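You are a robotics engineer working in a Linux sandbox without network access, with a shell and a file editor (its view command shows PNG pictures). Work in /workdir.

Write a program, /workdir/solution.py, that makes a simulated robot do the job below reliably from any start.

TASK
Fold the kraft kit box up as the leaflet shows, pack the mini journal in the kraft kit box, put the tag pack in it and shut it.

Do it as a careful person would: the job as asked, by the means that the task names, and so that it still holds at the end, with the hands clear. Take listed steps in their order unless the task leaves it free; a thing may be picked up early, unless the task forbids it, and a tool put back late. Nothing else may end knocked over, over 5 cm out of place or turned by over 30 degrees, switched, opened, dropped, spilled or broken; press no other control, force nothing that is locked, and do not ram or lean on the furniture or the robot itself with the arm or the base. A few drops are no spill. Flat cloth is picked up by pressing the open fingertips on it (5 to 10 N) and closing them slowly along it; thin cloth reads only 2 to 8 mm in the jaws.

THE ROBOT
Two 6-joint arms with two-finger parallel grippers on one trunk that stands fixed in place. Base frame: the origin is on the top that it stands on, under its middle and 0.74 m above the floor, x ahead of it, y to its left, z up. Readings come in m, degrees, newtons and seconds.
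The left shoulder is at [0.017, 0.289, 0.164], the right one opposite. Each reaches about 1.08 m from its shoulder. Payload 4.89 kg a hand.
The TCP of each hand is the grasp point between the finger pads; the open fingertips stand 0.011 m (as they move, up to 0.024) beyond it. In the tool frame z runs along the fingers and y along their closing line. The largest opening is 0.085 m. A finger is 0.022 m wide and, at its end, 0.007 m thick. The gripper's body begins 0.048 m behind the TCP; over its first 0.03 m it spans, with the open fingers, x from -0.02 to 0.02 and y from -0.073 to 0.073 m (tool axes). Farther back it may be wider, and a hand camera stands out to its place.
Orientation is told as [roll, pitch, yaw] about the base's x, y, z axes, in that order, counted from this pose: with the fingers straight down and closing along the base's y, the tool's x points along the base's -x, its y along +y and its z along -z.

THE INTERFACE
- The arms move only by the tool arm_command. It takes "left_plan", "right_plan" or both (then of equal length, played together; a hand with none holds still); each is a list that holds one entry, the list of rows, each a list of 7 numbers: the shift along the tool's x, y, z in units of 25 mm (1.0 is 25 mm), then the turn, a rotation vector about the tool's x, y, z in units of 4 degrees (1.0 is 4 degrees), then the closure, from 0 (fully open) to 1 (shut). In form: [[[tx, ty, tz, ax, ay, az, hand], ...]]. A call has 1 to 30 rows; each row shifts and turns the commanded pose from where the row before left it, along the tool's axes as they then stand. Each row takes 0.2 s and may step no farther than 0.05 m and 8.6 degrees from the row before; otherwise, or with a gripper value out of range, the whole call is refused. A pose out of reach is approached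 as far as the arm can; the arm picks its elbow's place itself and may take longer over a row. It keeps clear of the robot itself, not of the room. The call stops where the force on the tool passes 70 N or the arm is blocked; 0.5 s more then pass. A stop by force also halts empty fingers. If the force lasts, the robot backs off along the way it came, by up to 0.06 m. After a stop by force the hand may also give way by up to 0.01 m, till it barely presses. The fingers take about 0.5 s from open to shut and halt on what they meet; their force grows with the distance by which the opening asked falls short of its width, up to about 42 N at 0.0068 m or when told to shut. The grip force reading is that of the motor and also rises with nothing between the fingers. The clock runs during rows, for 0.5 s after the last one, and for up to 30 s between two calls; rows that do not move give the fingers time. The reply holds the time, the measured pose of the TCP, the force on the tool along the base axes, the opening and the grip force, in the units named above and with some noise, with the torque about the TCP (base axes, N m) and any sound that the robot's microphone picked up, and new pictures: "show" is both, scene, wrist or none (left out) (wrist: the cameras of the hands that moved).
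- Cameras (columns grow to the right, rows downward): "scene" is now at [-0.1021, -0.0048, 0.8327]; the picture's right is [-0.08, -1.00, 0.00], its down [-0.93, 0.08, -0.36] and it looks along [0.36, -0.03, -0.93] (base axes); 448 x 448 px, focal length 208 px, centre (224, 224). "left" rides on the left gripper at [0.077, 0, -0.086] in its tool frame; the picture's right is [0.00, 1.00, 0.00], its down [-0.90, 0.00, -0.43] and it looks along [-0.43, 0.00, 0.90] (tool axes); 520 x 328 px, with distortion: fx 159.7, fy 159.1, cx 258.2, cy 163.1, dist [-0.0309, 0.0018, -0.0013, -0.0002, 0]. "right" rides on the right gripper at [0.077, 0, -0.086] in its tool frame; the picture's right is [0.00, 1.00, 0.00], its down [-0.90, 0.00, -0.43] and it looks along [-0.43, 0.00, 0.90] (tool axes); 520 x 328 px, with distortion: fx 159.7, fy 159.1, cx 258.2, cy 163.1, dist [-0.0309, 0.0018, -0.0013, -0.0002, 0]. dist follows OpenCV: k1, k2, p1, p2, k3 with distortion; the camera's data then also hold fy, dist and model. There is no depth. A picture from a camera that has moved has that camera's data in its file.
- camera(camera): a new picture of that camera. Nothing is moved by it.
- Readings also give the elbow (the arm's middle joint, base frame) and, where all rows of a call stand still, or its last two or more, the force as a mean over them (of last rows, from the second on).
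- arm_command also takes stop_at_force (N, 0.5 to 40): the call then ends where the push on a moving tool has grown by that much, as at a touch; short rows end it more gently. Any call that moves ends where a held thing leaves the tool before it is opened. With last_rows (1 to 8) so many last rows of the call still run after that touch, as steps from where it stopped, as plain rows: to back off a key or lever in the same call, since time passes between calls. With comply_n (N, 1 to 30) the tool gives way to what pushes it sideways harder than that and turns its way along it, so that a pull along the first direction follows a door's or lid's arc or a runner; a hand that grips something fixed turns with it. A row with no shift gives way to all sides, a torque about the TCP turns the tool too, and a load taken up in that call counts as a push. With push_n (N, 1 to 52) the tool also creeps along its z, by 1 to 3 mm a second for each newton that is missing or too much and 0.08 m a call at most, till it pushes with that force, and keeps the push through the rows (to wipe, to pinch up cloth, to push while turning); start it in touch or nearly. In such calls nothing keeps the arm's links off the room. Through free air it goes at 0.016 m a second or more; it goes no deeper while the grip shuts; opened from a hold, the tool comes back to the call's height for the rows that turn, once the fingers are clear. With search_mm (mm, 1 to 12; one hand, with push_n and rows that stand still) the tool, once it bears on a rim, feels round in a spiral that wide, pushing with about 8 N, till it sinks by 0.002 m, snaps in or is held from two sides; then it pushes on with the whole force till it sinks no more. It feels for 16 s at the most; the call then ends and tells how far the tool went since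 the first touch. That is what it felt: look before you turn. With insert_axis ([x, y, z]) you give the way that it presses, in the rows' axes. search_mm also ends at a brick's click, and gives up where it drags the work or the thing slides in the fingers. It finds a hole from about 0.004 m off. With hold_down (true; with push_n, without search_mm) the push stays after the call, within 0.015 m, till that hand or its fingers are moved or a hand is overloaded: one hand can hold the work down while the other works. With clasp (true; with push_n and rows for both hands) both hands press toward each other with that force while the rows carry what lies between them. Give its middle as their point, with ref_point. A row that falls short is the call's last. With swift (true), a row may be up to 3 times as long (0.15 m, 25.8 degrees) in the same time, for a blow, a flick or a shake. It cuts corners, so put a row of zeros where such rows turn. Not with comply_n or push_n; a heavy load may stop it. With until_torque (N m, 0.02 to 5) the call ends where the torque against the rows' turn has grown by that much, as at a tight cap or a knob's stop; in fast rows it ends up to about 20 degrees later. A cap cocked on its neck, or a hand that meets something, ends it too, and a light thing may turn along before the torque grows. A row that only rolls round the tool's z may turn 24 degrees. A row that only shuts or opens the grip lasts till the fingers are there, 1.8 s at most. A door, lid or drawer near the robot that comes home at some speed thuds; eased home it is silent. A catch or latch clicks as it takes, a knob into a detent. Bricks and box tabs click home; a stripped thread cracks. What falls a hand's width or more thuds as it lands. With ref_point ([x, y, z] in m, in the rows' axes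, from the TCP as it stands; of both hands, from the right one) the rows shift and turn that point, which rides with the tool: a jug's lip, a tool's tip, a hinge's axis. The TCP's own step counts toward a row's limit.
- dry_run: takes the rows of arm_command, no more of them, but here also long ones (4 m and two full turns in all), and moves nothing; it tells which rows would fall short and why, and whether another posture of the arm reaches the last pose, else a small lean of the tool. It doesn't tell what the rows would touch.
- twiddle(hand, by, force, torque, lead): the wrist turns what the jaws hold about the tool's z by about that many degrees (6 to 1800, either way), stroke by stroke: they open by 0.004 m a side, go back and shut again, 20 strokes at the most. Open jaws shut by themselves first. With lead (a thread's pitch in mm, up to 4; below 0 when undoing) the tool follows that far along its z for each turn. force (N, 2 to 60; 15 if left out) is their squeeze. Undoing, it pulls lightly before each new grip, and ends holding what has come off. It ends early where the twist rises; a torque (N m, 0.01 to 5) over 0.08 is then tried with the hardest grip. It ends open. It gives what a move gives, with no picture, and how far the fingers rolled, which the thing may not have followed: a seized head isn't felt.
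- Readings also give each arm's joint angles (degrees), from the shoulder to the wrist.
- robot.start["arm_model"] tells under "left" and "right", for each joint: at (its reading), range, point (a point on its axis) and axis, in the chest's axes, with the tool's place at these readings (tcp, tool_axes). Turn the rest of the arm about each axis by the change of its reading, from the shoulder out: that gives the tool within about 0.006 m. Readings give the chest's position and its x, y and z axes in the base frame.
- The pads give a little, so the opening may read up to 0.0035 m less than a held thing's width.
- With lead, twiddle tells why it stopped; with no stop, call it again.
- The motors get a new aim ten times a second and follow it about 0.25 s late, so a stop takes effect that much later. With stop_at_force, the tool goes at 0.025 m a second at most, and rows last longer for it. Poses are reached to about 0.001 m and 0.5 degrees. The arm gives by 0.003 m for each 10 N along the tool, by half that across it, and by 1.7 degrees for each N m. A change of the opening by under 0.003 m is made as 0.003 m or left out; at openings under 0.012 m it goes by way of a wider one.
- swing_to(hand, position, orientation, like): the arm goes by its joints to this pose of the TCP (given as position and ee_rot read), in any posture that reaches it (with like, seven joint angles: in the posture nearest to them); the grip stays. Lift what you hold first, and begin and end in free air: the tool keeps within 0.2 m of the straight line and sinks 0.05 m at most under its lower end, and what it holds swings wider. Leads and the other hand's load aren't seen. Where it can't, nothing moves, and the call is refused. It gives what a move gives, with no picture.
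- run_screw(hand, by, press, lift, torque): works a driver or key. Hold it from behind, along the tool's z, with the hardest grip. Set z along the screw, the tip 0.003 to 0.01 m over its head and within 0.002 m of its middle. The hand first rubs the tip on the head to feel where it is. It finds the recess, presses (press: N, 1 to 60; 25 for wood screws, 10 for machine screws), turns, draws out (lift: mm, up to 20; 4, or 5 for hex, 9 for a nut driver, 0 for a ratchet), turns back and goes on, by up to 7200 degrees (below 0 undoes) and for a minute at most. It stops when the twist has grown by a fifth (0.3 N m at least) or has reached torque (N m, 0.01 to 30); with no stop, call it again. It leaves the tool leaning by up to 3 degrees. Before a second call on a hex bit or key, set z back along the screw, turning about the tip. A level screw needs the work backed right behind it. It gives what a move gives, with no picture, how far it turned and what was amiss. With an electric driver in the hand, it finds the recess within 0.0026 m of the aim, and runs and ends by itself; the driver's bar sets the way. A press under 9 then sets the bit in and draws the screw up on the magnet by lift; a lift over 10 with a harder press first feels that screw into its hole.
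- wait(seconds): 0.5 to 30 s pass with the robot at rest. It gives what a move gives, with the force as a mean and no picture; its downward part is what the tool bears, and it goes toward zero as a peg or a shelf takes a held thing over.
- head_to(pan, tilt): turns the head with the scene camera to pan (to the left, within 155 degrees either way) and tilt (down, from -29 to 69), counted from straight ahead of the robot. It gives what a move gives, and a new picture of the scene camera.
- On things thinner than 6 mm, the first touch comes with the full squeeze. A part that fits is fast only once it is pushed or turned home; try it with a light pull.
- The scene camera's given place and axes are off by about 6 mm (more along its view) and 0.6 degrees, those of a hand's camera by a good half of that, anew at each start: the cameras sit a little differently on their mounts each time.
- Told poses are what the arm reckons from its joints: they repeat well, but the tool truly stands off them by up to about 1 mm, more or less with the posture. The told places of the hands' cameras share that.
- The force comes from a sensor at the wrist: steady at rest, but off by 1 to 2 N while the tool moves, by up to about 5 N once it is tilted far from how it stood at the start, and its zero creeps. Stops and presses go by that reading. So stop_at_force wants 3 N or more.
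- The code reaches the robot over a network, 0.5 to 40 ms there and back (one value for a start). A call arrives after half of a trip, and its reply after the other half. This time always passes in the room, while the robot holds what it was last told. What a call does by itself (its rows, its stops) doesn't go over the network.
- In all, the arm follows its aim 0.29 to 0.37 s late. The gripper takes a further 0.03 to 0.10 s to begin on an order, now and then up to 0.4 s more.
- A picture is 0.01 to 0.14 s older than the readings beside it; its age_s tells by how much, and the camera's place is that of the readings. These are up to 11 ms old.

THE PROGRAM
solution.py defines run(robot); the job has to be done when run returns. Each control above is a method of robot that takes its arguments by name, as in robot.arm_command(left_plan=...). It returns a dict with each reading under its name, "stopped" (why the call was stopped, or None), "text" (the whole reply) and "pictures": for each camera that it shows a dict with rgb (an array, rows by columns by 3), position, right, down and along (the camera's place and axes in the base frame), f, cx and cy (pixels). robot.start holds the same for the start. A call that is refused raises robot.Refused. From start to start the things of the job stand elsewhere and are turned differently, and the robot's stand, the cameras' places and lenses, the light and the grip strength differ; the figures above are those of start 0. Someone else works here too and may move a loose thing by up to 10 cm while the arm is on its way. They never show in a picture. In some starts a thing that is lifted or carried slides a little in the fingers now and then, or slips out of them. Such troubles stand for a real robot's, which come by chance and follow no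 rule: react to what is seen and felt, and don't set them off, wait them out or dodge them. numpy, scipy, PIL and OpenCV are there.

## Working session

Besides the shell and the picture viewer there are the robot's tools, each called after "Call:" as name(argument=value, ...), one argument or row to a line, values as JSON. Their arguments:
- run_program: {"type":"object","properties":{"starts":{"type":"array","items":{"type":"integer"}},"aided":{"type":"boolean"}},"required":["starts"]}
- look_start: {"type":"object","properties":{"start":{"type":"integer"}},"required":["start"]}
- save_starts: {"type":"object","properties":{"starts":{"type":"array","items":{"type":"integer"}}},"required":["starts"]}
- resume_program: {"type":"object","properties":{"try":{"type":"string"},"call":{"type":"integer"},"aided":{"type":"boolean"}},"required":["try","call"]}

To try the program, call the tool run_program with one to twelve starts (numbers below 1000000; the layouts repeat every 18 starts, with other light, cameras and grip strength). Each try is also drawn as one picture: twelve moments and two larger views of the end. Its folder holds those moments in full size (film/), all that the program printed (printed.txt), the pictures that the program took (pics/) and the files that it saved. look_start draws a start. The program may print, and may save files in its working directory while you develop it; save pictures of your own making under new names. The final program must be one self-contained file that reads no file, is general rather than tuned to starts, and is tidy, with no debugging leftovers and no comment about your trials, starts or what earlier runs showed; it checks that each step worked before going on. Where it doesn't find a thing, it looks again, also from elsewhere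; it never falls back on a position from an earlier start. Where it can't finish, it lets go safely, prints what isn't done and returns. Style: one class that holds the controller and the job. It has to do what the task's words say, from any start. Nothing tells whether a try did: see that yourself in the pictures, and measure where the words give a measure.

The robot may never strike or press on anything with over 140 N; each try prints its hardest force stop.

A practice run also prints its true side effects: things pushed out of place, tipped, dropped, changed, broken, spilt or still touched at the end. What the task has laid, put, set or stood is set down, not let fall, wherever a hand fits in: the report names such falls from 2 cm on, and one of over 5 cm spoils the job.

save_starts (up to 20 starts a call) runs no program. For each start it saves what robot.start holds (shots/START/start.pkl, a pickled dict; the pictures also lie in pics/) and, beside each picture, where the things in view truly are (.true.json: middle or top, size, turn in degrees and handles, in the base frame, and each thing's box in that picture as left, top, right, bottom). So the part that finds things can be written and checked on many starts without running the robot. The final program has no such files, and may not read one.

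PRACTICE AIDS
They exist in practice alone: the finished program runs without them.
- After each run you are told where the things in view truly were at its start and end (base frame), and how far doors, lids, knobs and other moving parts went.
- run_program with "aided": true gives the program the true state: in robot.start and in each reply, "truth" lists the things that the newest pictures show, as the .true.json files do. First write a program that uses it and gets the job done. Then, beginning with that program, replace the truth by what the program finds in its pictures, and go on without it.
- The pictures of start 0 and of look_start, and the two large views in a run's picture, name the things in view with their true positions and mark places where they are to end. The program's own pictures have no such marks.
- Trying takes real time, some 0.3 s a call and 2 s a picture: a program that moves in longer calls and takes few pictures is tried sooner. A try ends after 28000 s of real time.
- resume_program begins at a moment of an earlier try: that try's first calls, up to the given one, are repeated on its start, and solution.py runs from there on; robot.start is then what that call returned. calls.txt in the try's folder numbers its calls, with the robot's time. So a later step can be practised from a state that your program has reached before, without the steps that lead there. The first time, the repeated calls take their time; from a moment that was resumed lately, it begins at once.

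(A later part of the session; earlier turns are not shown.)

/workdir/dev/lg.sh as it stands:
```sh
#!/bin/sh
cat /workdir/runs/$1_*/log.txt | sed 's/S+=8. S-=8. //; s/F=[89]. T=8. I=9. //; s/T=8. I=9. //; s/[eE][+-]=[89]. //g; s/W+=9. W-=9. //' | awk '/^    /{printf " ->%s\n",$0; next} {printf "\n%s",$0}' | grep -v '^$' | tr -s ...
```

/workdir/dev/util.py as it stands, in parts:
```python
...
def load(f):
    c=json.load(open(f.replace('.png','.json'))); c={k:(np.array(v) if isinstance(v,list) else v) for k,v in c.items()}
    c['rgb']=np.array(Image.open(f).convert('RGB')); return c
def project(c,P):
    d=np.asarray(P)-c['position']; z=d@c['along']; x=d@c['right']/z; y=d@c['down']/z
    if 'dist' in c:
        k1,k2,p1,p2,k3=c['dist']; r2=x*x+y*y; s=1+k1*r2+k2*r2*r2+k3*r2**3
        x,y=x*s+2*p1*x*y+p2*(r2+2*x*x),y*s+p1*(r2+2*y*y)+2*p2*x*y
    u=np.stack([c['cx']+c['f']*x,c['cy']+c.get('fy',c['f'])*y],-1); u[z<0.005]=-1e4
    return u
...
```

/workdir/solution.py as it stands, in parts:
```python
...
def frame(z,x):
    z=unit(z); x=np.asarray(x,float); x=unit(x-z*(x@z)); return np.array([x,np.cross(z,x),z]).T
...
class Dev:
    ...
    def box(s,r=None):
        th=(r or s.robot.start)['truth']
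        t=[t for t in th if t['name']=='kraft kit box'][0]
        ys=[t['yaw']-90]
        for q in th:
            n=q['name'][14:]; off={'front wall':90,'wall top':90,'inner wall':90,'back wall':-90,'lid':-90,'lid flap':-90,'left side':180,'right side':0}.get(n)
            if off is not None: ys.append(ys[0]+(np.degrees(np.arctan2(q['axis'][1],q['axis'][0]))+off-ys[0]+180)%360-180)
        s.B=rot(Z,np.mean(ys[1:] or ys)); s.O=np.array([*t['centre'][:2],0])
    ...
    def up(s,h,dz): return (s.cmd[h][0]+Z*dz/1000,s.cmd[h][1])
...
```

```bash
cd /workdir; sh dev/lg.sh 032
```

```text
 -> B=91 L=41 P=58 @[286 -21 4] 70 t1
over 299s | R p[39.1 0.7 134.8] F[-0.4 -0.7 1.2] -> B=91 L=42 P=58 @[-1 -0 2] 70 t0
rel 301s | L p[64.6 48.3 27.2] F[0.8 0.1 -1.4] w30.4 -> B=91 L=41 W+=94 P=58 @[-2 -1 2] 71 t0
rel 307s | L p[-102.0 -0.0 14.0] e[-1.2 -0.1 -1.0] F[0.1 0.3 -0.1] -> B=91 L=41 P=58 @[-2 -1 2] 71 t0
back 309s | L p[-81.8 0.3 13.9] e[-1.5 0.2 -1.1] F[-1.7 -0.1 0.2] -> B=90 L=41 P=61 @[-1 -0 2] 71 t0
tuck 311s | R p[50.2 0.7 118.8] F[1.4 -1.8 2.2] -> B=91 L=48 W+=94 P=70 @[0 0 2] 71 t0
tuck 313s | R p[58.2 1.2 102.0] e[0.1 1.1 0.8] F[2.4 0.2 2.6] -> B=90 L=57 W+=94 P=78 @[-1 -0 2] 71 t0
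tuck 314s | R p[62.1 0.6 87.4] e[1.1 0.5 0.2] F[3.9 -0.9 2.9] -> B=90 L=63 W+=94 P=89 @[-1 -1 2] 71 t0
tuck 316s | R p[63.4 0.6 74.0] e[1.3 0.5 0.5] F[6.1 -1.0 2.8] -> B=89 L=69 P=100 @[-1 -0 2] 71 t0
tuck 317s | R p[65.3 0.7 65.2] e[1.6 0.6 0.4] F[5.1 -0.7 2.2] -> B=89 L=73 W+=94 P=100 @[-1 -0 2] 71 t0
tuck 318s | R p[66.9 0.9 55.8] e[1.4 0.9 -0.3] F[5.5 -1.3 1.5] -> B=89 L=77 W+=94 P=100 @[-1 -0 2] 71 t0
tuck 320s | R p[68.6 0.5 49.5] e[1.7 0.4 -0.0] F[4.4 -0.4 1.6] -> B=89 L=80 P=96 @[-1 -0 2] 71 t0
tuck 320s | R p[68.8 0.9 45.8] e[1.7 0.8 0.3] F[5.0 -1.4 0.9] -> B=89 L=82 P=96 @[-1 -0 2] 71 t0
off 322s | R p[71.1 0.2 45.8] F[1.3 -0.9 0.5] -> B=87 L=84 P=91 @[1 -1 2] 71 t0
off 324s | R p[77.3 0.5 46.3] F[-0.3 -0.9 -0.4] -> B=86 L=85 P=90 @[3 -1 2] 71 t0
off 326s | R p[36.4 0.7 84.6] F[0.5 -0.8 -0.3] -> B=86 L=85 P=90 @[3 -1 2] 71 t0
down 328s | R p[36.5 0.9 54.9] F[0.7 -0.4 1.7] -> B=86 L=87 P=89 @[3 -1 2] 71 t0
down 329s | R p[36.2 0.5 46.5] F[0.1 -0.9 1.3] -> B=86 L=91 P=88 @[3 -1 2] 71 t0
down 331s | R p[36.2 0.5 41.5] F[0.6 -0.5 2.8] -> B=87 L=93 W+=94 P=86 @[3 -1 2] 71 t0
down 332s | R p[36.5 0.7 38.0] F[0.2 -0.8 2.4] -> B=87 L=95 P=84 @[3 -1 2] 71 t0
down 333s | R p[36.6 0.5 36.6] e[0.6 0.5 1.6] F[-0.0 -1.9 7.6] -> S+=90 S-=90 B=87 L=96 P=84 @[3 -1 2] 71 t0
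rel 340s | R p[36.2 0.3 43.8] e[0.2 0.3 -1.2] F[-0.1 -0.8 -0.8] -> S+=90 S-=90 B=87 L=96 W+=94 P=84 @[3 -1 2] 71 t0
rel 341s | R p[36.3 0.3 64.1] F[-0.2 -0.4 -0.5] -> S+=90 S-=90 B=87 L=96 W+=94 P=84 @[3 -1 2] 71 t0
rel 347s | L p[-102.8 0.2 118.0] e[-2.0 0.2 -2.0] F[0.3 0.1 -0.3] -> S+=90 S-=90 B=87 L=96 W+=94 P=84 @[3 -1 2] 71 t0
rel 350s | R p[35.5 0.3 194.4] F[0.1 -0.4 -0.5] -> S+=90 S-=90 B=87 L=96 P=84 @[3 -1 2] 71 t0
 -> S+=90 S-=90 B=87 L=96 P=84 @[3 -1 2] 71 t0
```

```bash
cd /workdir; cat dev/util.py; python - <<'E'
import json,numpy as np,glob,pickle
for s in range(18):
    th={}
    for f in glob.glob(f'shots/{s}/pics/*.true.json'):
        j=json.load(open(f)); j=j['things'] if isinstance(j,dict) else j
        for t in j: th[t['name']]=t
    st=pickle.load(open(f'shots/{s}/start.pkl','rb'))
    o=f'{s:2d}'
    b=th['kraft kit box']; o+=f" box {b['centre'][0]:.3f} {b['centre'][1]:+.3f} {(b['yaw']-90+180)%360-180:4.0f}"
    for n,sy in (('mini journal',-1),('tag pack',1)):
        t=th.get(n)
        if t:
            c=np.array(t['centre'][:2]); d=c-[.06,.42*np.sign(c[1])]
            o+=f" | {n[:4]} {c[0]:.3f} {c[1]:+.3f} yaw {t['yaw']:4.0f} d {np.hypot(*d):.3f} az {np.degrees(np.arctan2(d[1],d[0])):3.0f}"
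    t=th.get('kit box leaflet')
    if t: o+=f" | lf {t['centre'][0]:.2f} {t['centre'][1]:.2f} {t['yaw']:.0f}"
    o+=f" | L {np.round(st['left_position'],2)} R {np.round(st['right_position'],2)}"
    print(o)
print(th['mini journal'],th['tag pack'],th.get('kit box leaflet'))
E
```

```text
import json,glob,numpy as np,cv2,pickle
from PIL import Image
exec(open('/workdir/dev/lib.py').read())
def load(f):
    c=json.load(open(f.replace('.png','.json'))); c={k:(np.array(v) if isinstance(v,list) else v) for k,v in c.items()}
    c['rgb']=np.array(Image.open(f).convert('RGB')); return c
def project(c,P):
    d=np.asarray(P)-c['position']; z=d@c['along']; x=d@c['right']/z; y=d@c['down']/z
    if 'dist' in c:
        k1,k2,p1,p2,k3=c['dist']; r2=x*x+y*y; s=1+k1*r2+k2*r2*r2+k3*r2**3
        x,y=x*s+2*p1*x*y+p2*(r2+2*x*x),y*s+p1*(r2+2*y*y)+2*p2*x*y
    u=np.stack([c['cx']+c['f']*x,c['cy']+c.get('fy',c['f'])*y],-1); u[z<0.005]=-1e4
    return u
def rectify(c,O,B,xr,yr,res,z=3):
    X,Y=np.meshgrid(np.arange(*xr,res),np.arange(yr[1],yr[0],-res))
    P=O+np.stack([X,Y,0*X+z],-1)@B.T/1000
    u=project(c,P).astype(np.float32)
    return cv2.remap(c['rgb'],u[...,0],u[...,1],cv2.INTER_CUBIC)
 0 box 0.159 -0.016   13 | mini 0.123 -0.281 yaw -177 d 0.153 az  66 | tag  0.158 +0.194 yaw  100 d 0.246 az -67 | L [0.55 0.12 0.28] R [ 0.36 -0.67  0.32]
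 1 box 0.205 -0.090  -11 | mini 0.207 -0.297 yaw   15 d 0.192 az  40 | tag  0.263 +0.183 yaw   38 d 0.312 az -49 | L [0.56 0.06 0.34] R [ 0.35 -0.73  0.27]
 2 box 0.195 +0.011   12 | mini 0.194 -0.279 yaw   28 d 0.195 az  46 | tag  0.209 +0.187 yaw  -54 d 0.277 az -57 | L [0.55 0.13 0.33] R [ 0.6  -0.29  0.28]
 3 box 0.170 +0.016   14 | mini 0.142 -0.239 yaw  120 d 0.199 az  66 | tag  0.228 +0.210 yaw  -49 d 0.269 az -51 | L [0.53 0.2  0.32] R [ 0.65 -0.27  0.25]
 4 box 0.199 -0.034   36 | mini 0.116 -0.285 yaw  -95 d 0.146 az  67 | tag  0.190 +0.202 yaw  126 d 0.254 az -59 | L [0.65 0.07 0.29] R [ 0.37 -0.68  0.24]
 5 box 0.182 -0.083   -9 | mini 0.188 -0.261 yaw -142 d 0.204 az  51 | tag  0.160 +0.242 yaw -107 d 0.204 az -61 | L [0.56 0.06 0.28] R [ 0.51 -0.41  0.26]
 6 box 0.154 +0.056   -3 | mini 0.196 -0.229 yaw   -4 d 0.234 az  55 | tag  0.223 +0.228 yaw  120 d 0.252 az -50 | L [0.61 0.35 0.23] R [ 0.61 -0.18  0.25]
 7 box 0.220 +0.011   28 | mini 0.211 -0.243 yaw   47 d 0.233 az  50 | tag  0.138 +0.236 yaw  101 d 0.200 az -67 | L [0.51 0.24 0.32] R [ 0.51 -0.24  0.32]
 8 box 0.197 +0.049   -7 | mini 0.110 -0.199 yaw   78 d 0.227 az  77 | tag  0.175 +0.305 yaw -179 d 0.163 az -45 | L [0.37 0.72 0.29] R [ 0.58 -0.11  0.25]
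 9 box 0.164 +0.010  -23 | mini 0.162 -0.212 yaw  137 d 0.232 az  64 | tag  0.212 +0.290 yaw  -68 d 0.200 az -41 | L [0.49 0.27 0.34] R [ 0.54 -0.14  0.31]
10 box 0.211 -0.062  -20 | mini 0.134 -0.233 yaw  125 d 0.201 az  68 | tag  0.138 +0.195 yaw -136 d 0.238 az -71 | L [0.55 0.09 0.28] R [ 0.61 -0.38  0.25]
11 box 0.159 -0.093   -1 | mini 0.200 -0.277 yaw    4 d 0.200 az  46 | tag  0.154 +0.208 yaw  146 d 0.232 az -66 | L [ 0.56 -0.    0.24] R [ 0.32 -0.74  0.28]
12 box 0.220 +0.061  -36 | mini 0.111 -0.190 yaw  143 d 0.236 az  77 | tag  0.210 +0.351 yaw  -75 d 0.165 az -25 | L [0.22 0.78 0.3 ] R [ 0.56 -0.06  0.28]
13 box 0.160 -0.040  167 | mini 0.092 +0.245 yaw -176 d 0.178 az -80 | tag  0.095 -0.228 yaw -135 d 0.195 az  80 | lf 0.51 0.06 -78 | L [0.54 0.17 0.32] R [ 0.64 -0.45  0.26]
14 box 0.177 +0.122  -21 | mini 0.155 -0.162 yaw  -60 d 0.275 az  70 | tag  0.179 +0.311 yaw -112 d 0.161 az -42 | L [0.31 0.78 0.29] R [0.39 0.05 0.31]
15 box 0.249 -0.017  -16 | mini 0.194 -0.200 yaw  -32 d 0.258 az  59 | tag  0.166 +0.313 yaw  -47 d 0.151 az -45 | L [0.31 0.72 0.26] R [ 0.57 -0.27  0.25]
16 box 0.210 +0.071   -6 | mini 0.170 -0.284 yaw  128 d 0.175 az  51 | tag  0.189 +0.254 yaw   79 d 0.210 az -52 | L [0.48 0.28 0.3 ] R [ 0.53 -0.18  0.27]
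17 box 0.216 +0.104    7 | mini 0.204 -0.131 yaw -179 d 0.323 az  64 | tag  0.238 +0.294 yaw -111 d 0.218 az -35 | L [0.34 0.75 0.25] R [0.39 0.02 0.34]
{'name': 'mini journal', 'centre': [0.204, -0.131, 0.009], 'size': [0.057, 0.082, 0.017], 'yaw': -179.0, 'tilt': 0, 'foot_top_z': [0.0, 0.017]} {'name': 'tag pack', 'centre': [0.238, 0.294, 0.008], 'size': [0.05, 0.085, 0.016], 'yaw': -111.0, 'tilt': 0, 'foot_top_z': [0.0, 0.017], 'box': [-7, 47, 44, 107]} None
```

```bash
cd /workdir; cat > dev/top.py <<'E'
exec(open('/workdir/dev/util.py').read())
import sys
ims=[]
for s in range(18):
    c=load(glob.glob(f'shots/{s}/pics/*scene.png')[0])
    X,Y=np.meshgrid(np.arange(.55,-.25,-.004),np.arange(.6,-.6,-.004),indexing='ij')
    u=project(c,np.stack([X,Y,0*X],-1)).astype(np.float32)
    im=cv2.remap(c['rgb'],u[...,0],u[...,1],cv2.INTER_CUBIC)
    for x in (0,.2,.4):
        for y in (-.4,-.2,0,.2,.4): cv2.circle(im,(int((.6-y)/.004),int((.55-x)/.004)),1,(255,0,0),-1)
    cv2.putText(im,str(s),(4,16),0,.6,(255,255,0),2); ims.append(im)
ims+=[ims[0]*0]*2
Image.fromarray(np.vstack([np.hstack(ims[i:i+5]) for i in range(0,20,5)])).save('z.png')
E
python dev/top.py
```

```text
(no output)
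```

View /workdir/z.png

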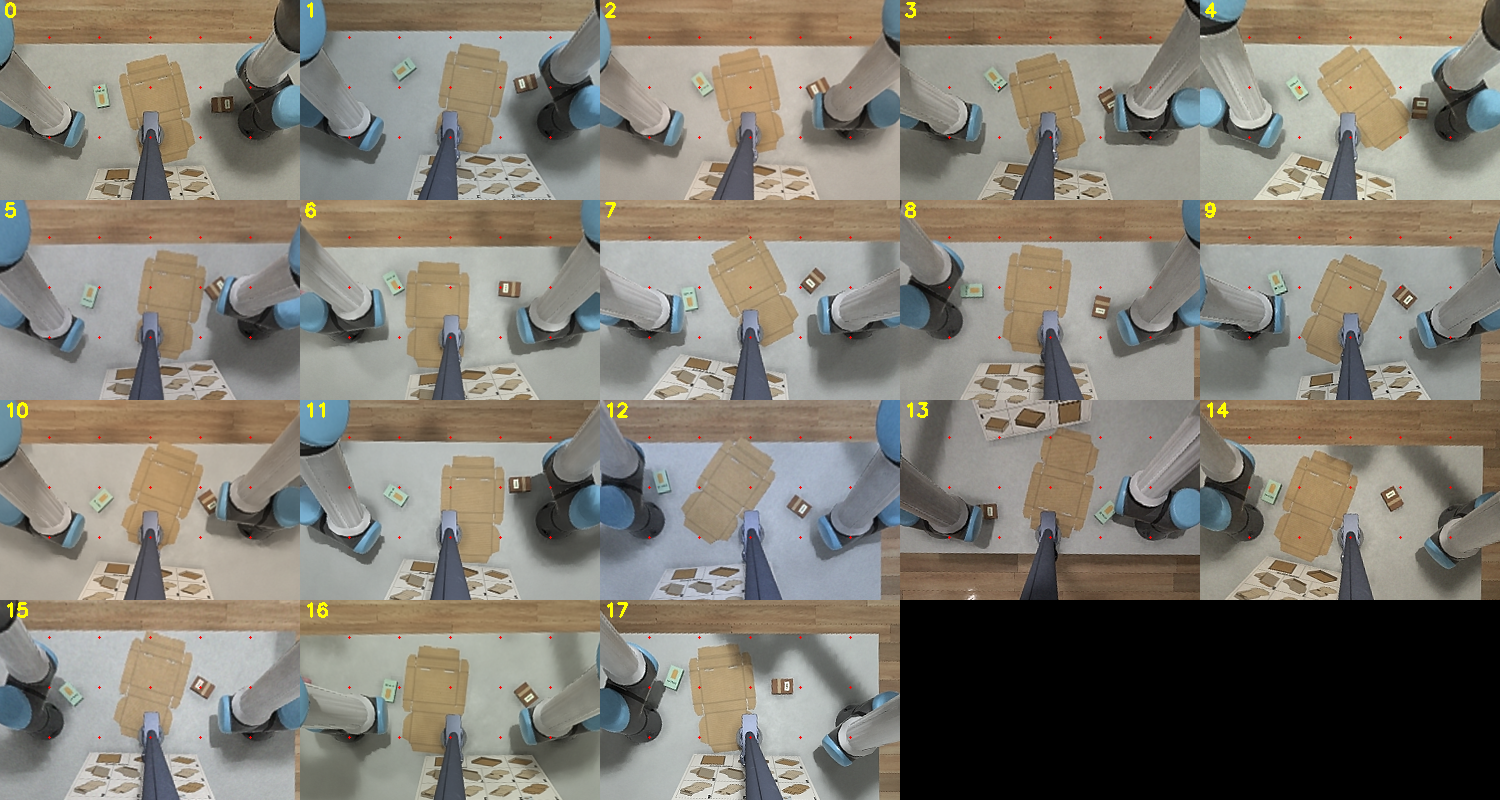

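```bash
mkdir -p /workdir/src; cd /workdir/src; cat > a_head.py <<'E'
"""Folds the kraft kit box up, packs the mini journal and the tag pack in it and shuts it.

Lengths are in mm and angles in degrees. The box frame has its origin under the middle of the
box's base, x toward the front wall and z up. A place on the table is (x, y, heading). A hand's
waypoint is (middle of the fingertips, tool axes, opening).
"""
import re

import cv2
import numpy as np
from scipy.optimize import least_squares
from scipy.spatial.transform import Rotation

HANDS = ("left", "right")
SIDE = {"left": 1, "right": -1}
OTHER = {"left": "right", "right": "left"}
UP = np.array([0.0, 0.0, 1.0])

TOOL_DOWN = np.diag([-1.0, 1.0, -1.0])  # tool axes at zero roll, pitch and yaw
ARM_FOOT = {"left": np.array([60.0, 420.0]), "right": np.array([60.0, -420.0])}
NEAREST_WRIST = 278.0  # an arm cannot fold its wrist closer to its foot
WRIST_TO_TIP = 266.0
FULL_OPENING = 85.0
ROW_TIME = 0.2
EDGE = 11.0  # half the width of a finger

# Where the box is worked on: every hand pose there is in reach and clear of the mast.
FRONT_STATION = (210.0, 20.0, -35.0)
BACK_STATION = (310.0, -70.0, -32.0)
PACK_STATION = (285.0, -55.0, -32.0)

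ITEM_SIZE = {"mini journal": (82.0, 57.0, 17.0), "tag pack": (85.0, 50.0, 16.5)}
ITEM_SEAT = {"mini journal": -33.0, "tag pack": 38.0}  # y in the box


def cos(angle):
    return np.cos(np.radians(angle))


def sin(angle):
    return np.sin(np.radians(angle))


def wrap(angle, middle=0.0):
    return (angle - middle + 180.0) % 360.0 - 180.0 + middle


def bearing(vector):
    return np.degrees(np.arctan2(vector[1], vector[0]))


def turn(angle, axis=UP):
    return Rotation.from_rotvec(np.radians(angle) * np.asarray(axis, float)).as_matrix()


def between(first, second, share):
    """The orientation that lies this share of the way from the first to the second."""
    whole = Rotation.from_matrix(first.T @ second).as_rotvec()
    return first @ Rotation.from_rotvec(share * whole).as_matrix()


def tool_axes(camera, lean=0.0, toward=None):
    """Fingers down, the camera at one bearing, the wrist leaning toward that or another one."""
    toward = camera if toward is None else toward
    return turn(lean, (-sin(toward), cos(toward), 0)) @ turn(camera + 180) @ TOOL_DOWN


def tip_reach(opening):
    """How far the fingertips stand beyond the TCP."""
    return np.sqrt(57.0 ** 2 - (opening / 2 - 5.9) ** 2) - 32.7


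def on_table(place, points):
    """Points given in the frame of a thing, in the robot's frame."""
    return np.asarray(points, float) @ turn(place[2]).T + (place[0], place[1], 0.0)


E
cat > b_ctrl.py <<'E'
class KitBoxPacker:
    def __init__(self, robot):
        self.robot = robot
        self.reply = robot.start
        self.aim = {hand: self.measured(hand) for hand in HANDS}
        self.mount_error = {hand: np.zeros(6) for hand in HANDS}
        self.box = None
        self.folds = {}
        self.items = {}

    # ---------------------------------------------------------------- moving the hands

    def measured(self, hand):
        axes = Rotation.from_euler("xyz", self.reply[hand + "_ee_rot"], degrees=True).as_matrix() @ TOOL_DOWN
        opening = float(np.clip(self.width(hand), 0.0, FULL_OPENING))
        return np.array(self.reply[hand + "_position"]) * 1000 + axes[:, 2] * tip_reach(opening), axes, opening

    def width(self, hand):
        return self.reply[hand + "_width"] * 1000

    def force(self, hand):
        """The force on a hand along the axes of the box."""
        return turn(-self.box[2]) @ self.reply.get(hand + "_mean force", self.reply[hand + "_wrist_force"])

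    def trim(self, *hands):
        """Counts further moves from where these hands stand; the openings asked for stay."""
        for hand in hands:
            tip, axes, width = self.measured(hand)
            opening = self.aim[hand][2]
            self.aim[hand] = (tip + axes[:, 2] * (tip_reach(opening) - tip_reach(width)), axes, opening)

    def pause(self, seconds):
        self.reply = self.robot.wait(seconds=seconds)

    def sample(self, paths, speed, spin):
        """One waypoint a row for each hand; the hands pass their n-th waypoints together."""
        tracks = {hand: [self.aim[hand]] for hand in paths}
        for n in range(max(map(len, paths.values()))):
            legs = {hand: (tracks[hand][-1], path[min(n, len(path) - 1)]) for hand, path in paths.items()}
            seconds = max(max(np.linalg.norm(end[0] - start[0]) / speed,
                              np.degrees(Rotation.from_matrix(start[1].T @ end[1]).magnitude()) / spin)
                          for start, end in legs.values())
            count = max(1, int(np.ceil(seconds / ROW_TIME - 1e-6)))
            for hand, (start, end) in legs.items():
                tracks[hand] += [(start[0] + (end[0] - start[0]) * share, between(start[1], end[1], share),
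                                  start[2] + (end[2] - start[2]) * share)
                                 for share in np.arange(1, count + 1) / count]
        return {hand: track[1:] for hand, track in tracks.items()}

    def rows(self, hand, track):
        poses = [(tip - axes[:, 2] * tip_reach(opening), axes, opening)
                 for tip, axes, opening in [self.aim[hand]] + track]
        return [[*map(float, before.T @ (tcp - start) / 25),
                 *map(float, np.degrees(Rotation.from_matrix(before.T @ axes).as_rotvec()) / 4),
                 float(np.clip(1 - opening / FULL_OPENING, 0, 1))]
                for (start, before, _), (tcp, axes, opening) in zip(poses, poses[1:])]

    def move(self, speed=120.0, spin=35.0, carrying=False, **paths):
        """Runs the hands through their waypoints and tells whether a click was heard."""
        tracks = self.sample(paths, speed, spin)
        length, done, clicked = len(next(iter(tracks.values()))), 0, False
        while done < length:
            part = {hand: track[done:done + 30] for hand, track in tracks.items()}
            self.reply = self.robot.arm_command(**{hand + "_plan": [self.rows(hand, part[hand])] for hand in part})
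            clicked |= "click" in self.reply["text"]
            stop = self.reply["stopped"]
            if not stop and "out of reach" not in self.reply["text"]:
                self.aim.update({hand: part[hand][-1] for hand in part})
                done += 30
                continue
            row = re.search(r"row (\d+)", stop or "")
            last = int(row.group(1)) - 1 if row else -1
            self.aim.update({hand: part[hand][last] for hand in part})
            tracks.update({hand: [self.aim[hand]] * length for hand in HANDS if hand not in tracks})
            self.trim(*HANDS)
            if carrying or not row or "left the tool" not in stop:
                raise RuntimeError(stop or "a hand could not reach its place")
            done += last + 1  # pinched card has only shifted between the pads
        return clicked

    def grip(self, hand, opening):
        """Sets the opening with the fingertips kept in place, and gives the width read."""
        self.move(**{hand: [(*self.aim[hand][:2], opening)] * 4})
        return self.width(hand)

    def raised(self, hand, height):
        tip, axes, opening = self.aim[hand]
        return np.array([tip[0], tip[1], max(tip[2], height)]), axes, opening

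    def route(self, hand, goal, height):
        """Up to a height, round the arm's foot without winding the wrist up, and down to the goal."""
        start, foot = self.raised(hand, height), ARM_FOOT[hand]
        ends = [(np.linalg.norm(tip[:2] - foot), bearing(tip[:2] - foot), max(tip[2], height),
                 wrap(bearing(axes[:, 0]), 85 * SIDE[hand])) for tip, axes, _ in (start, goal)]
        tilts = [turn(-end[3]) @ pose[1] for end, pose in zip(ends, (start, goal))]
        path = [start]
        for share in (0.25, 0.5, 0.75, 1.0):
            radius, angle, z, yaw = (1 - share) * np.array(ends[0]) + share * np.array(ends[1])
            tip = np.array([foot[0] + radius * cos(angle), foot[1] + radius * sin(angle), z])
            path.append((tip, turn(yaw) @ between(*tilts, share), goal[2]))
        return path + [goal]

    def travel(self, height=75.0, **goals):
        self.move(speed=180.0, **{hand: self.route(hand, goal, height) for hand, goal in goals.items()})

    def at(self, x, y, z, axes, opening=0.0):
        """A waypoint given in the box frame."""
        return on_table(self.box, (x, y, z)), turn(self.box[2]) @ axes, opening

    def resting(self, hand):
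        return np.array([315.0, 275.0 * SIDE[hand], 160.0]), tool_axes(70 * SIDE[hand]), FULL_OPENING

    def pressing(self, hand, x, y, z):
        """Shut fingers on a spot, the wrist leaning out where the spot is near the arm's foot."""
        offset = np.array([x, y]) - ARM_FOOT[hand]
        out = bearing(offset)
        lean = max(4.0, np.degrees(np.arcsin(np.clip((NEAREST_WRIST - np.linalg.norm(offset)) / WRIST_TO_TIP, 0, 0.6))))
        to_middle = 7.0 * np.array([-cos(lean) * cos(out), -cos(lean) * sin(out), sin(lean)])
        return np.array([x, y, z]) + to_middle, tool_axes(out + 90 * SIDE[hand], lean, out), 0.0

    def slide(self, tracks, top, push):
        """Presses shut fingertips on something of this height and draws it along the tracks."""
        self.travel(**{hand: self.pressing(hand, *track[0], top + 12) for hand, track in tracks.items()})
        self.move(speed=40.0, **{hand: [self.pressing(hand, *track[0], top + 3)] for hand, track in tracks.items()})
        self.trim(*tracks)
        z = top - 0.3 * push
        self.move(speed=6.0, **{hand: [self.pressing(hand, *track[0], z)] for hand, track in tracks.items()})
        self.move(speed=35.0, **{hand: [self.pressing(hand, *spot, z) for spot in track] for hand, track in tracks.items()})
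        self.move(speed=60.0, **{hand: [self.raised(hand, top + 25)] for hand in tracks})

E
cat > d_prep.py <<'E'
    # ---------------------------------------------------------------- making room

    def parking_spot(self, hand):
        """Beside the stations and the blank, and where the hand can later pick a thing up."""
        corners = on_table(self.box, [(x, y, 0) for x in (-114, 0, 114, 156) for y in (-125, 125)])
        for y in np.arange(275.0, 330.0, 10.0) * SIDE[hand]:
            if np.linalg.norm(corners[:, :2] - (310.0, y), axis=1).min() > 75:
                break
        return np.array([310.0, y])

    def park(self, name):
        """Slides a thing out of the way of the folding."""
        for _ in range(4):
            hand = "left" if self.items[name][1] > 0 else "right"
            spot = self.parking_spot(hand)
            if np.linalg.norm(self.items[name][:2] - spot) < 25:
                return
            self.slide({hand: np.linspace(self.items[name][:2], spot, 6)}, ITEM_SIZE[name][2], push=6.0)
            self.find_item(name, expected=spot)
        raise RuntimeError(f"the {name} could not be moved aside")

    def drag_box(self, goal):
        """Draws the box to a place with two fingertips on its base, turning it stroke by stroke."""
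        start = self.box.copy()
        whole = wrap(goal[2] - start[2])
        if cos(start[2]) < 0:  # the lid points away from the robot: draw it in before it swings round
            pivot = on_table(start, (25, 0, 0))[:2]
        else:
            pivot = (max(start[0], goal[0]), goal[1])
        strokes = max(1, int(np.ceil(abs(whole) / 42)))
        for n in range(strokes):
            first, last = start[2] + whole * np.array([n, n + 1]) / strokes
            places = [self.box] + [(*pivot, heading) for heading in np.linspace(first, last, 6)]
            places += [(goal[0], goal[1], last)] * (n == strokes - 1)
            across = 90 - (first + last) / 2
            spot = 72 * np.array([cos(across), sin(across), 0])
            self.slide({hand: [on_table(place, SIDE[hand] * spot)[:2] for place in places] for hand in HANDS},
                       top=3.0, push=7.0)
            self.box = np.array(places[-1], float)

E
cat > dev_base.py <<'E'

import pickle
SHORT={'right side':'S+','left side':'S-','right front ear':'E+','left front ear':'E-','front wall':'F','wall top':'T','inner wall':'I','right back ear':'e+','left back ear':'e-','back wall':'B','lid':'L','right lid wing':'W+','left lid wing':'W-','lid flap':'P'}
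def f3(v,n=1): return '['+' '.join(f'{x:.{n}f}' for x in v)+']'
class DevBase(KitBoxPacker):
    def __init__(s,robot):
        s.logf=open('log.txt','w'); s.vlog=open('moves.txt','w'); s.tr={}; s.shots=[]
        super().__init__(robot); s.take(robot.start)
    def log(s,*a): print(f"{s.reply['t']:.0f}s",*a,file=s.logf,flush=True); print('##',*a,file=s.vlog,flush=True)
    def take(s,r):
        s.now={t['name']:t for t in r.get('truth',[])}; s.tr.update(s.now)
    def true_box(s):
        t=s.now.get('kraft kit box') or s.tr['kraft kit box']; ys=[t['yaw']-90]
        for q in s.now.values():
            off={'front wall':90,'wall top':90,'inner wall':90,'back wall':-90,'lid':-90,'lid flap':-90,'left side':180,'right side':0}.get(q['name'][14:])
            if off is not None and 'axis' in q: ys.append(ys[0]+wrap(bearing(q['axis'])+off-ys[0]))
        return np.array([t['centre'][0]*1000,t['centre'][1]*1000,wrap(np.mean(ys[1:] or ys))])
    def true_item(s,n):
        t=s.tr[n]; return np.array([t['centre'][0]*1000,t['centre'][1]*1000,wrap(t['yaw']+90)])
    def angles(s):
        a={n[14:]:t['now'] for n,t in s.now.items() if 'now' in t}
        return ' '.join(f"{b}{a[k]:.0f}" for k,b in SHORT.items() if abs(a.get(k,0))>(7 if b[0] in 'eE' else 1.5))
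    def snap(s,cam,tag=''):
        r=s.robot.camera(camera=cam); s.take(r); p=r['pictures'][cam]
        s.shots.append(dict(tag=tag,cam=cam,pic=p,truth=r.get('truth'),box=s.box,folds=dict(s.folds),hand=s.measured(cam) if cam!='scene' else None))
        pickle.dump(s.shots,open('shots.pkl','wb')); return p
    def move(s,*a,**k):
        import sys
        try: return super().move(*a,**k)
        finally:
            f=sys._getframe(1); name=f.f_code.co_name
            if name in('travel','grip','both'): name=f.f_back.f_code.co_name+'.'+name
            r=s.reply; t=f"{name} {r['t']:.0f}s"; B=turn(-s.box[2]) if s.box is not None else np.eye(3); O=np.array([*s.box[:2],0]) if s.box is not None else np.zeros(3)
            for h in HANDS:
                F=B@r.get(h+'_mean force',r[h+'_wrist_force'])
                if h in k or np.linalg.norm(F)>5:
                    p,R,w=s.measured(h); e=B@(p-s.aim[h][0])
                    t+=f" |{h[0].upper()} {f3(B@(p-O))}"+(f" e{f3(e)}" if np.linalg.norm(e)>1.2 else '')+(f" F{f3(F,0)}" if np.linalg.norm(F)>1.8 else '')+(f" w{w:.1f}" if .5<w<84 else '')
            x=[l[:130] for l in r['text'].split('\n') if not l.startswith(('t:','left_','right_','chest','head','left joints','right joints','pictures','truth')) and l!='stopped: None']
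            if x: s.log('!!',t,*x)
            else: print(t,file=s.vlog,flush=True)
E
cat > t1.py <<'E'
class Dev(DevBase):
    def find_item(s,name,expected=None):
        hand='left' if expected[1]>0 else 'right'
        s.travel(**{hand:s.resting(hand)}); s.snap(hand,'item'); s.items[name]=s.true_item(name); s.log(name,f3(s.items[name],0),'wanted',f3(expected,0))
def run(robot):
    s=Dev(robot); s.shots.append(dict(tag='start',cam='scene',pic=robot.start['pictures']['scene'],truth=robot.start['truth'],box=None,folds={}))
    try:
        s.travel(height=330,**{h:(np.array([230.,130*SIDE[h],250]),tool_axes(0),85.) for h in HANDS})
        for h in HANDS: s.snap(h,'survey')
        s.snap('scene','survey')
        s.box=s.true_box(); s.log('box',f3(s.box))
        s.items={n:s.true_item(n) for n in ITEM_SIZE}
        s.travel(**{h:s.resting(h) for h in HANDS})
        for h in HANDS: s.snap(h,'rest')
        for n in ITEM_SIZE: s.park(n)
        s.drag_box(FRONT_STATION)
        s.travel(**{h:s.resting(h) for h in HANDS})
        for h in HANDS:
            for cam,z in ((90,220),(0,130),(-90+1e-3,200)):
                c=cam*SIDE[h]; s.travel(**{h:s.at(-20-57*cos(c),-57*sin(c),z,tool_axes(c),85.)}) if abs(cam)<91 and cam>-1 else s.travel(**{h:s.at(-20-57*cos(c),-57*sin(c),z,tool_axes(c+30*SIDE[h]),85.)})
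                s.pause(0.5); s.snap(h,'calib')
            s.travel(**{h:s.resting(h)})
        s.log('box',f3(s.true_box()),s.angles())
    except RuntimeError as e: s.log('FAIL',e)
E
cat > mk.sh <<'E'
#!/bin/sh
cd /workdir/src; cat "$@" > ../solution.py; python3 -m py_compile ../solution.py
E
sh mk.sh a_head.py b_ctrl.py d_prep.py dev_base.py t1.py; python - <<'E'
import pickle
s=pickle.load(open('/workdir/shots/0/start.pkl','rb'))
print([ (j['range']) for j in s['arm_model']['left']['joints']] if 'joints' in s['arm_model']['left'] else s['arm_model']['left'])
print({k:(v if k!='rgb' else v.shape) for k,v in s['pictures']['left'].items()})
E
```

```text
{'at': [18.28, 9.64, 0.0, 88.88, 98.57, 89.99, 18.29], 'range': [[-170.0, 170.0], [-95.0, 112.0], [0.0, 0.0], [2.0, 164.0], [-66.0, 273.0], [-170.0, 170.0], [-175.0, 175.0]], 'point': [[0.06, 0.42, 0.0], [0.0167, 0.289, 0.0], [0.0167, 0.289, 0.0], [0.1254, 0.391, 0.419], [0.4935, 0.2694, 0.3609], [0.4537, 0.1488, 0.3609], [0.5487, 0.1174, 0.261]], 'axis': [[0.0, 0.0, -1.0], [0.3137, 0.9495, 0.0], [0.0, 0.0, 0.0], [0.3137, 0.9495, 0.0], [-0.3137, -0.9495, 0.0], [0.9495, -0.3137, 0.0007], [-0.0006, 0.0004, 1.0]], 'slides': [False, False, False, False, False, False, False], 'tcp': [0.5488, 0.1173, 0.1189], 'tool_axes': [[-1.0, -0.0001, -0.0006], [-0.0001, 1.0, -0.0004], [0.0006, -0.0004, -1.0]]}
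{'position': array([0.4716, 0.1169, 0.369 ]), 'right': array([-7.0e-04,  1.0e+00,  1.4e-03]), 'down': array([0.9028, 0.    , 0.4299]), 'along': array([ 0.4299,  0.0016, -0.9028]), 'f': 159.7, 'cx': 258.2, 'cy': 163.1, 'fy': 159.1, 'dist': array([-0.0309,  0.0018, -0.0013, -0.0002,  0.    ]), 'model': 'radial', 'age_s': 0.042, 'rgb': (328, 520, 3)}
```

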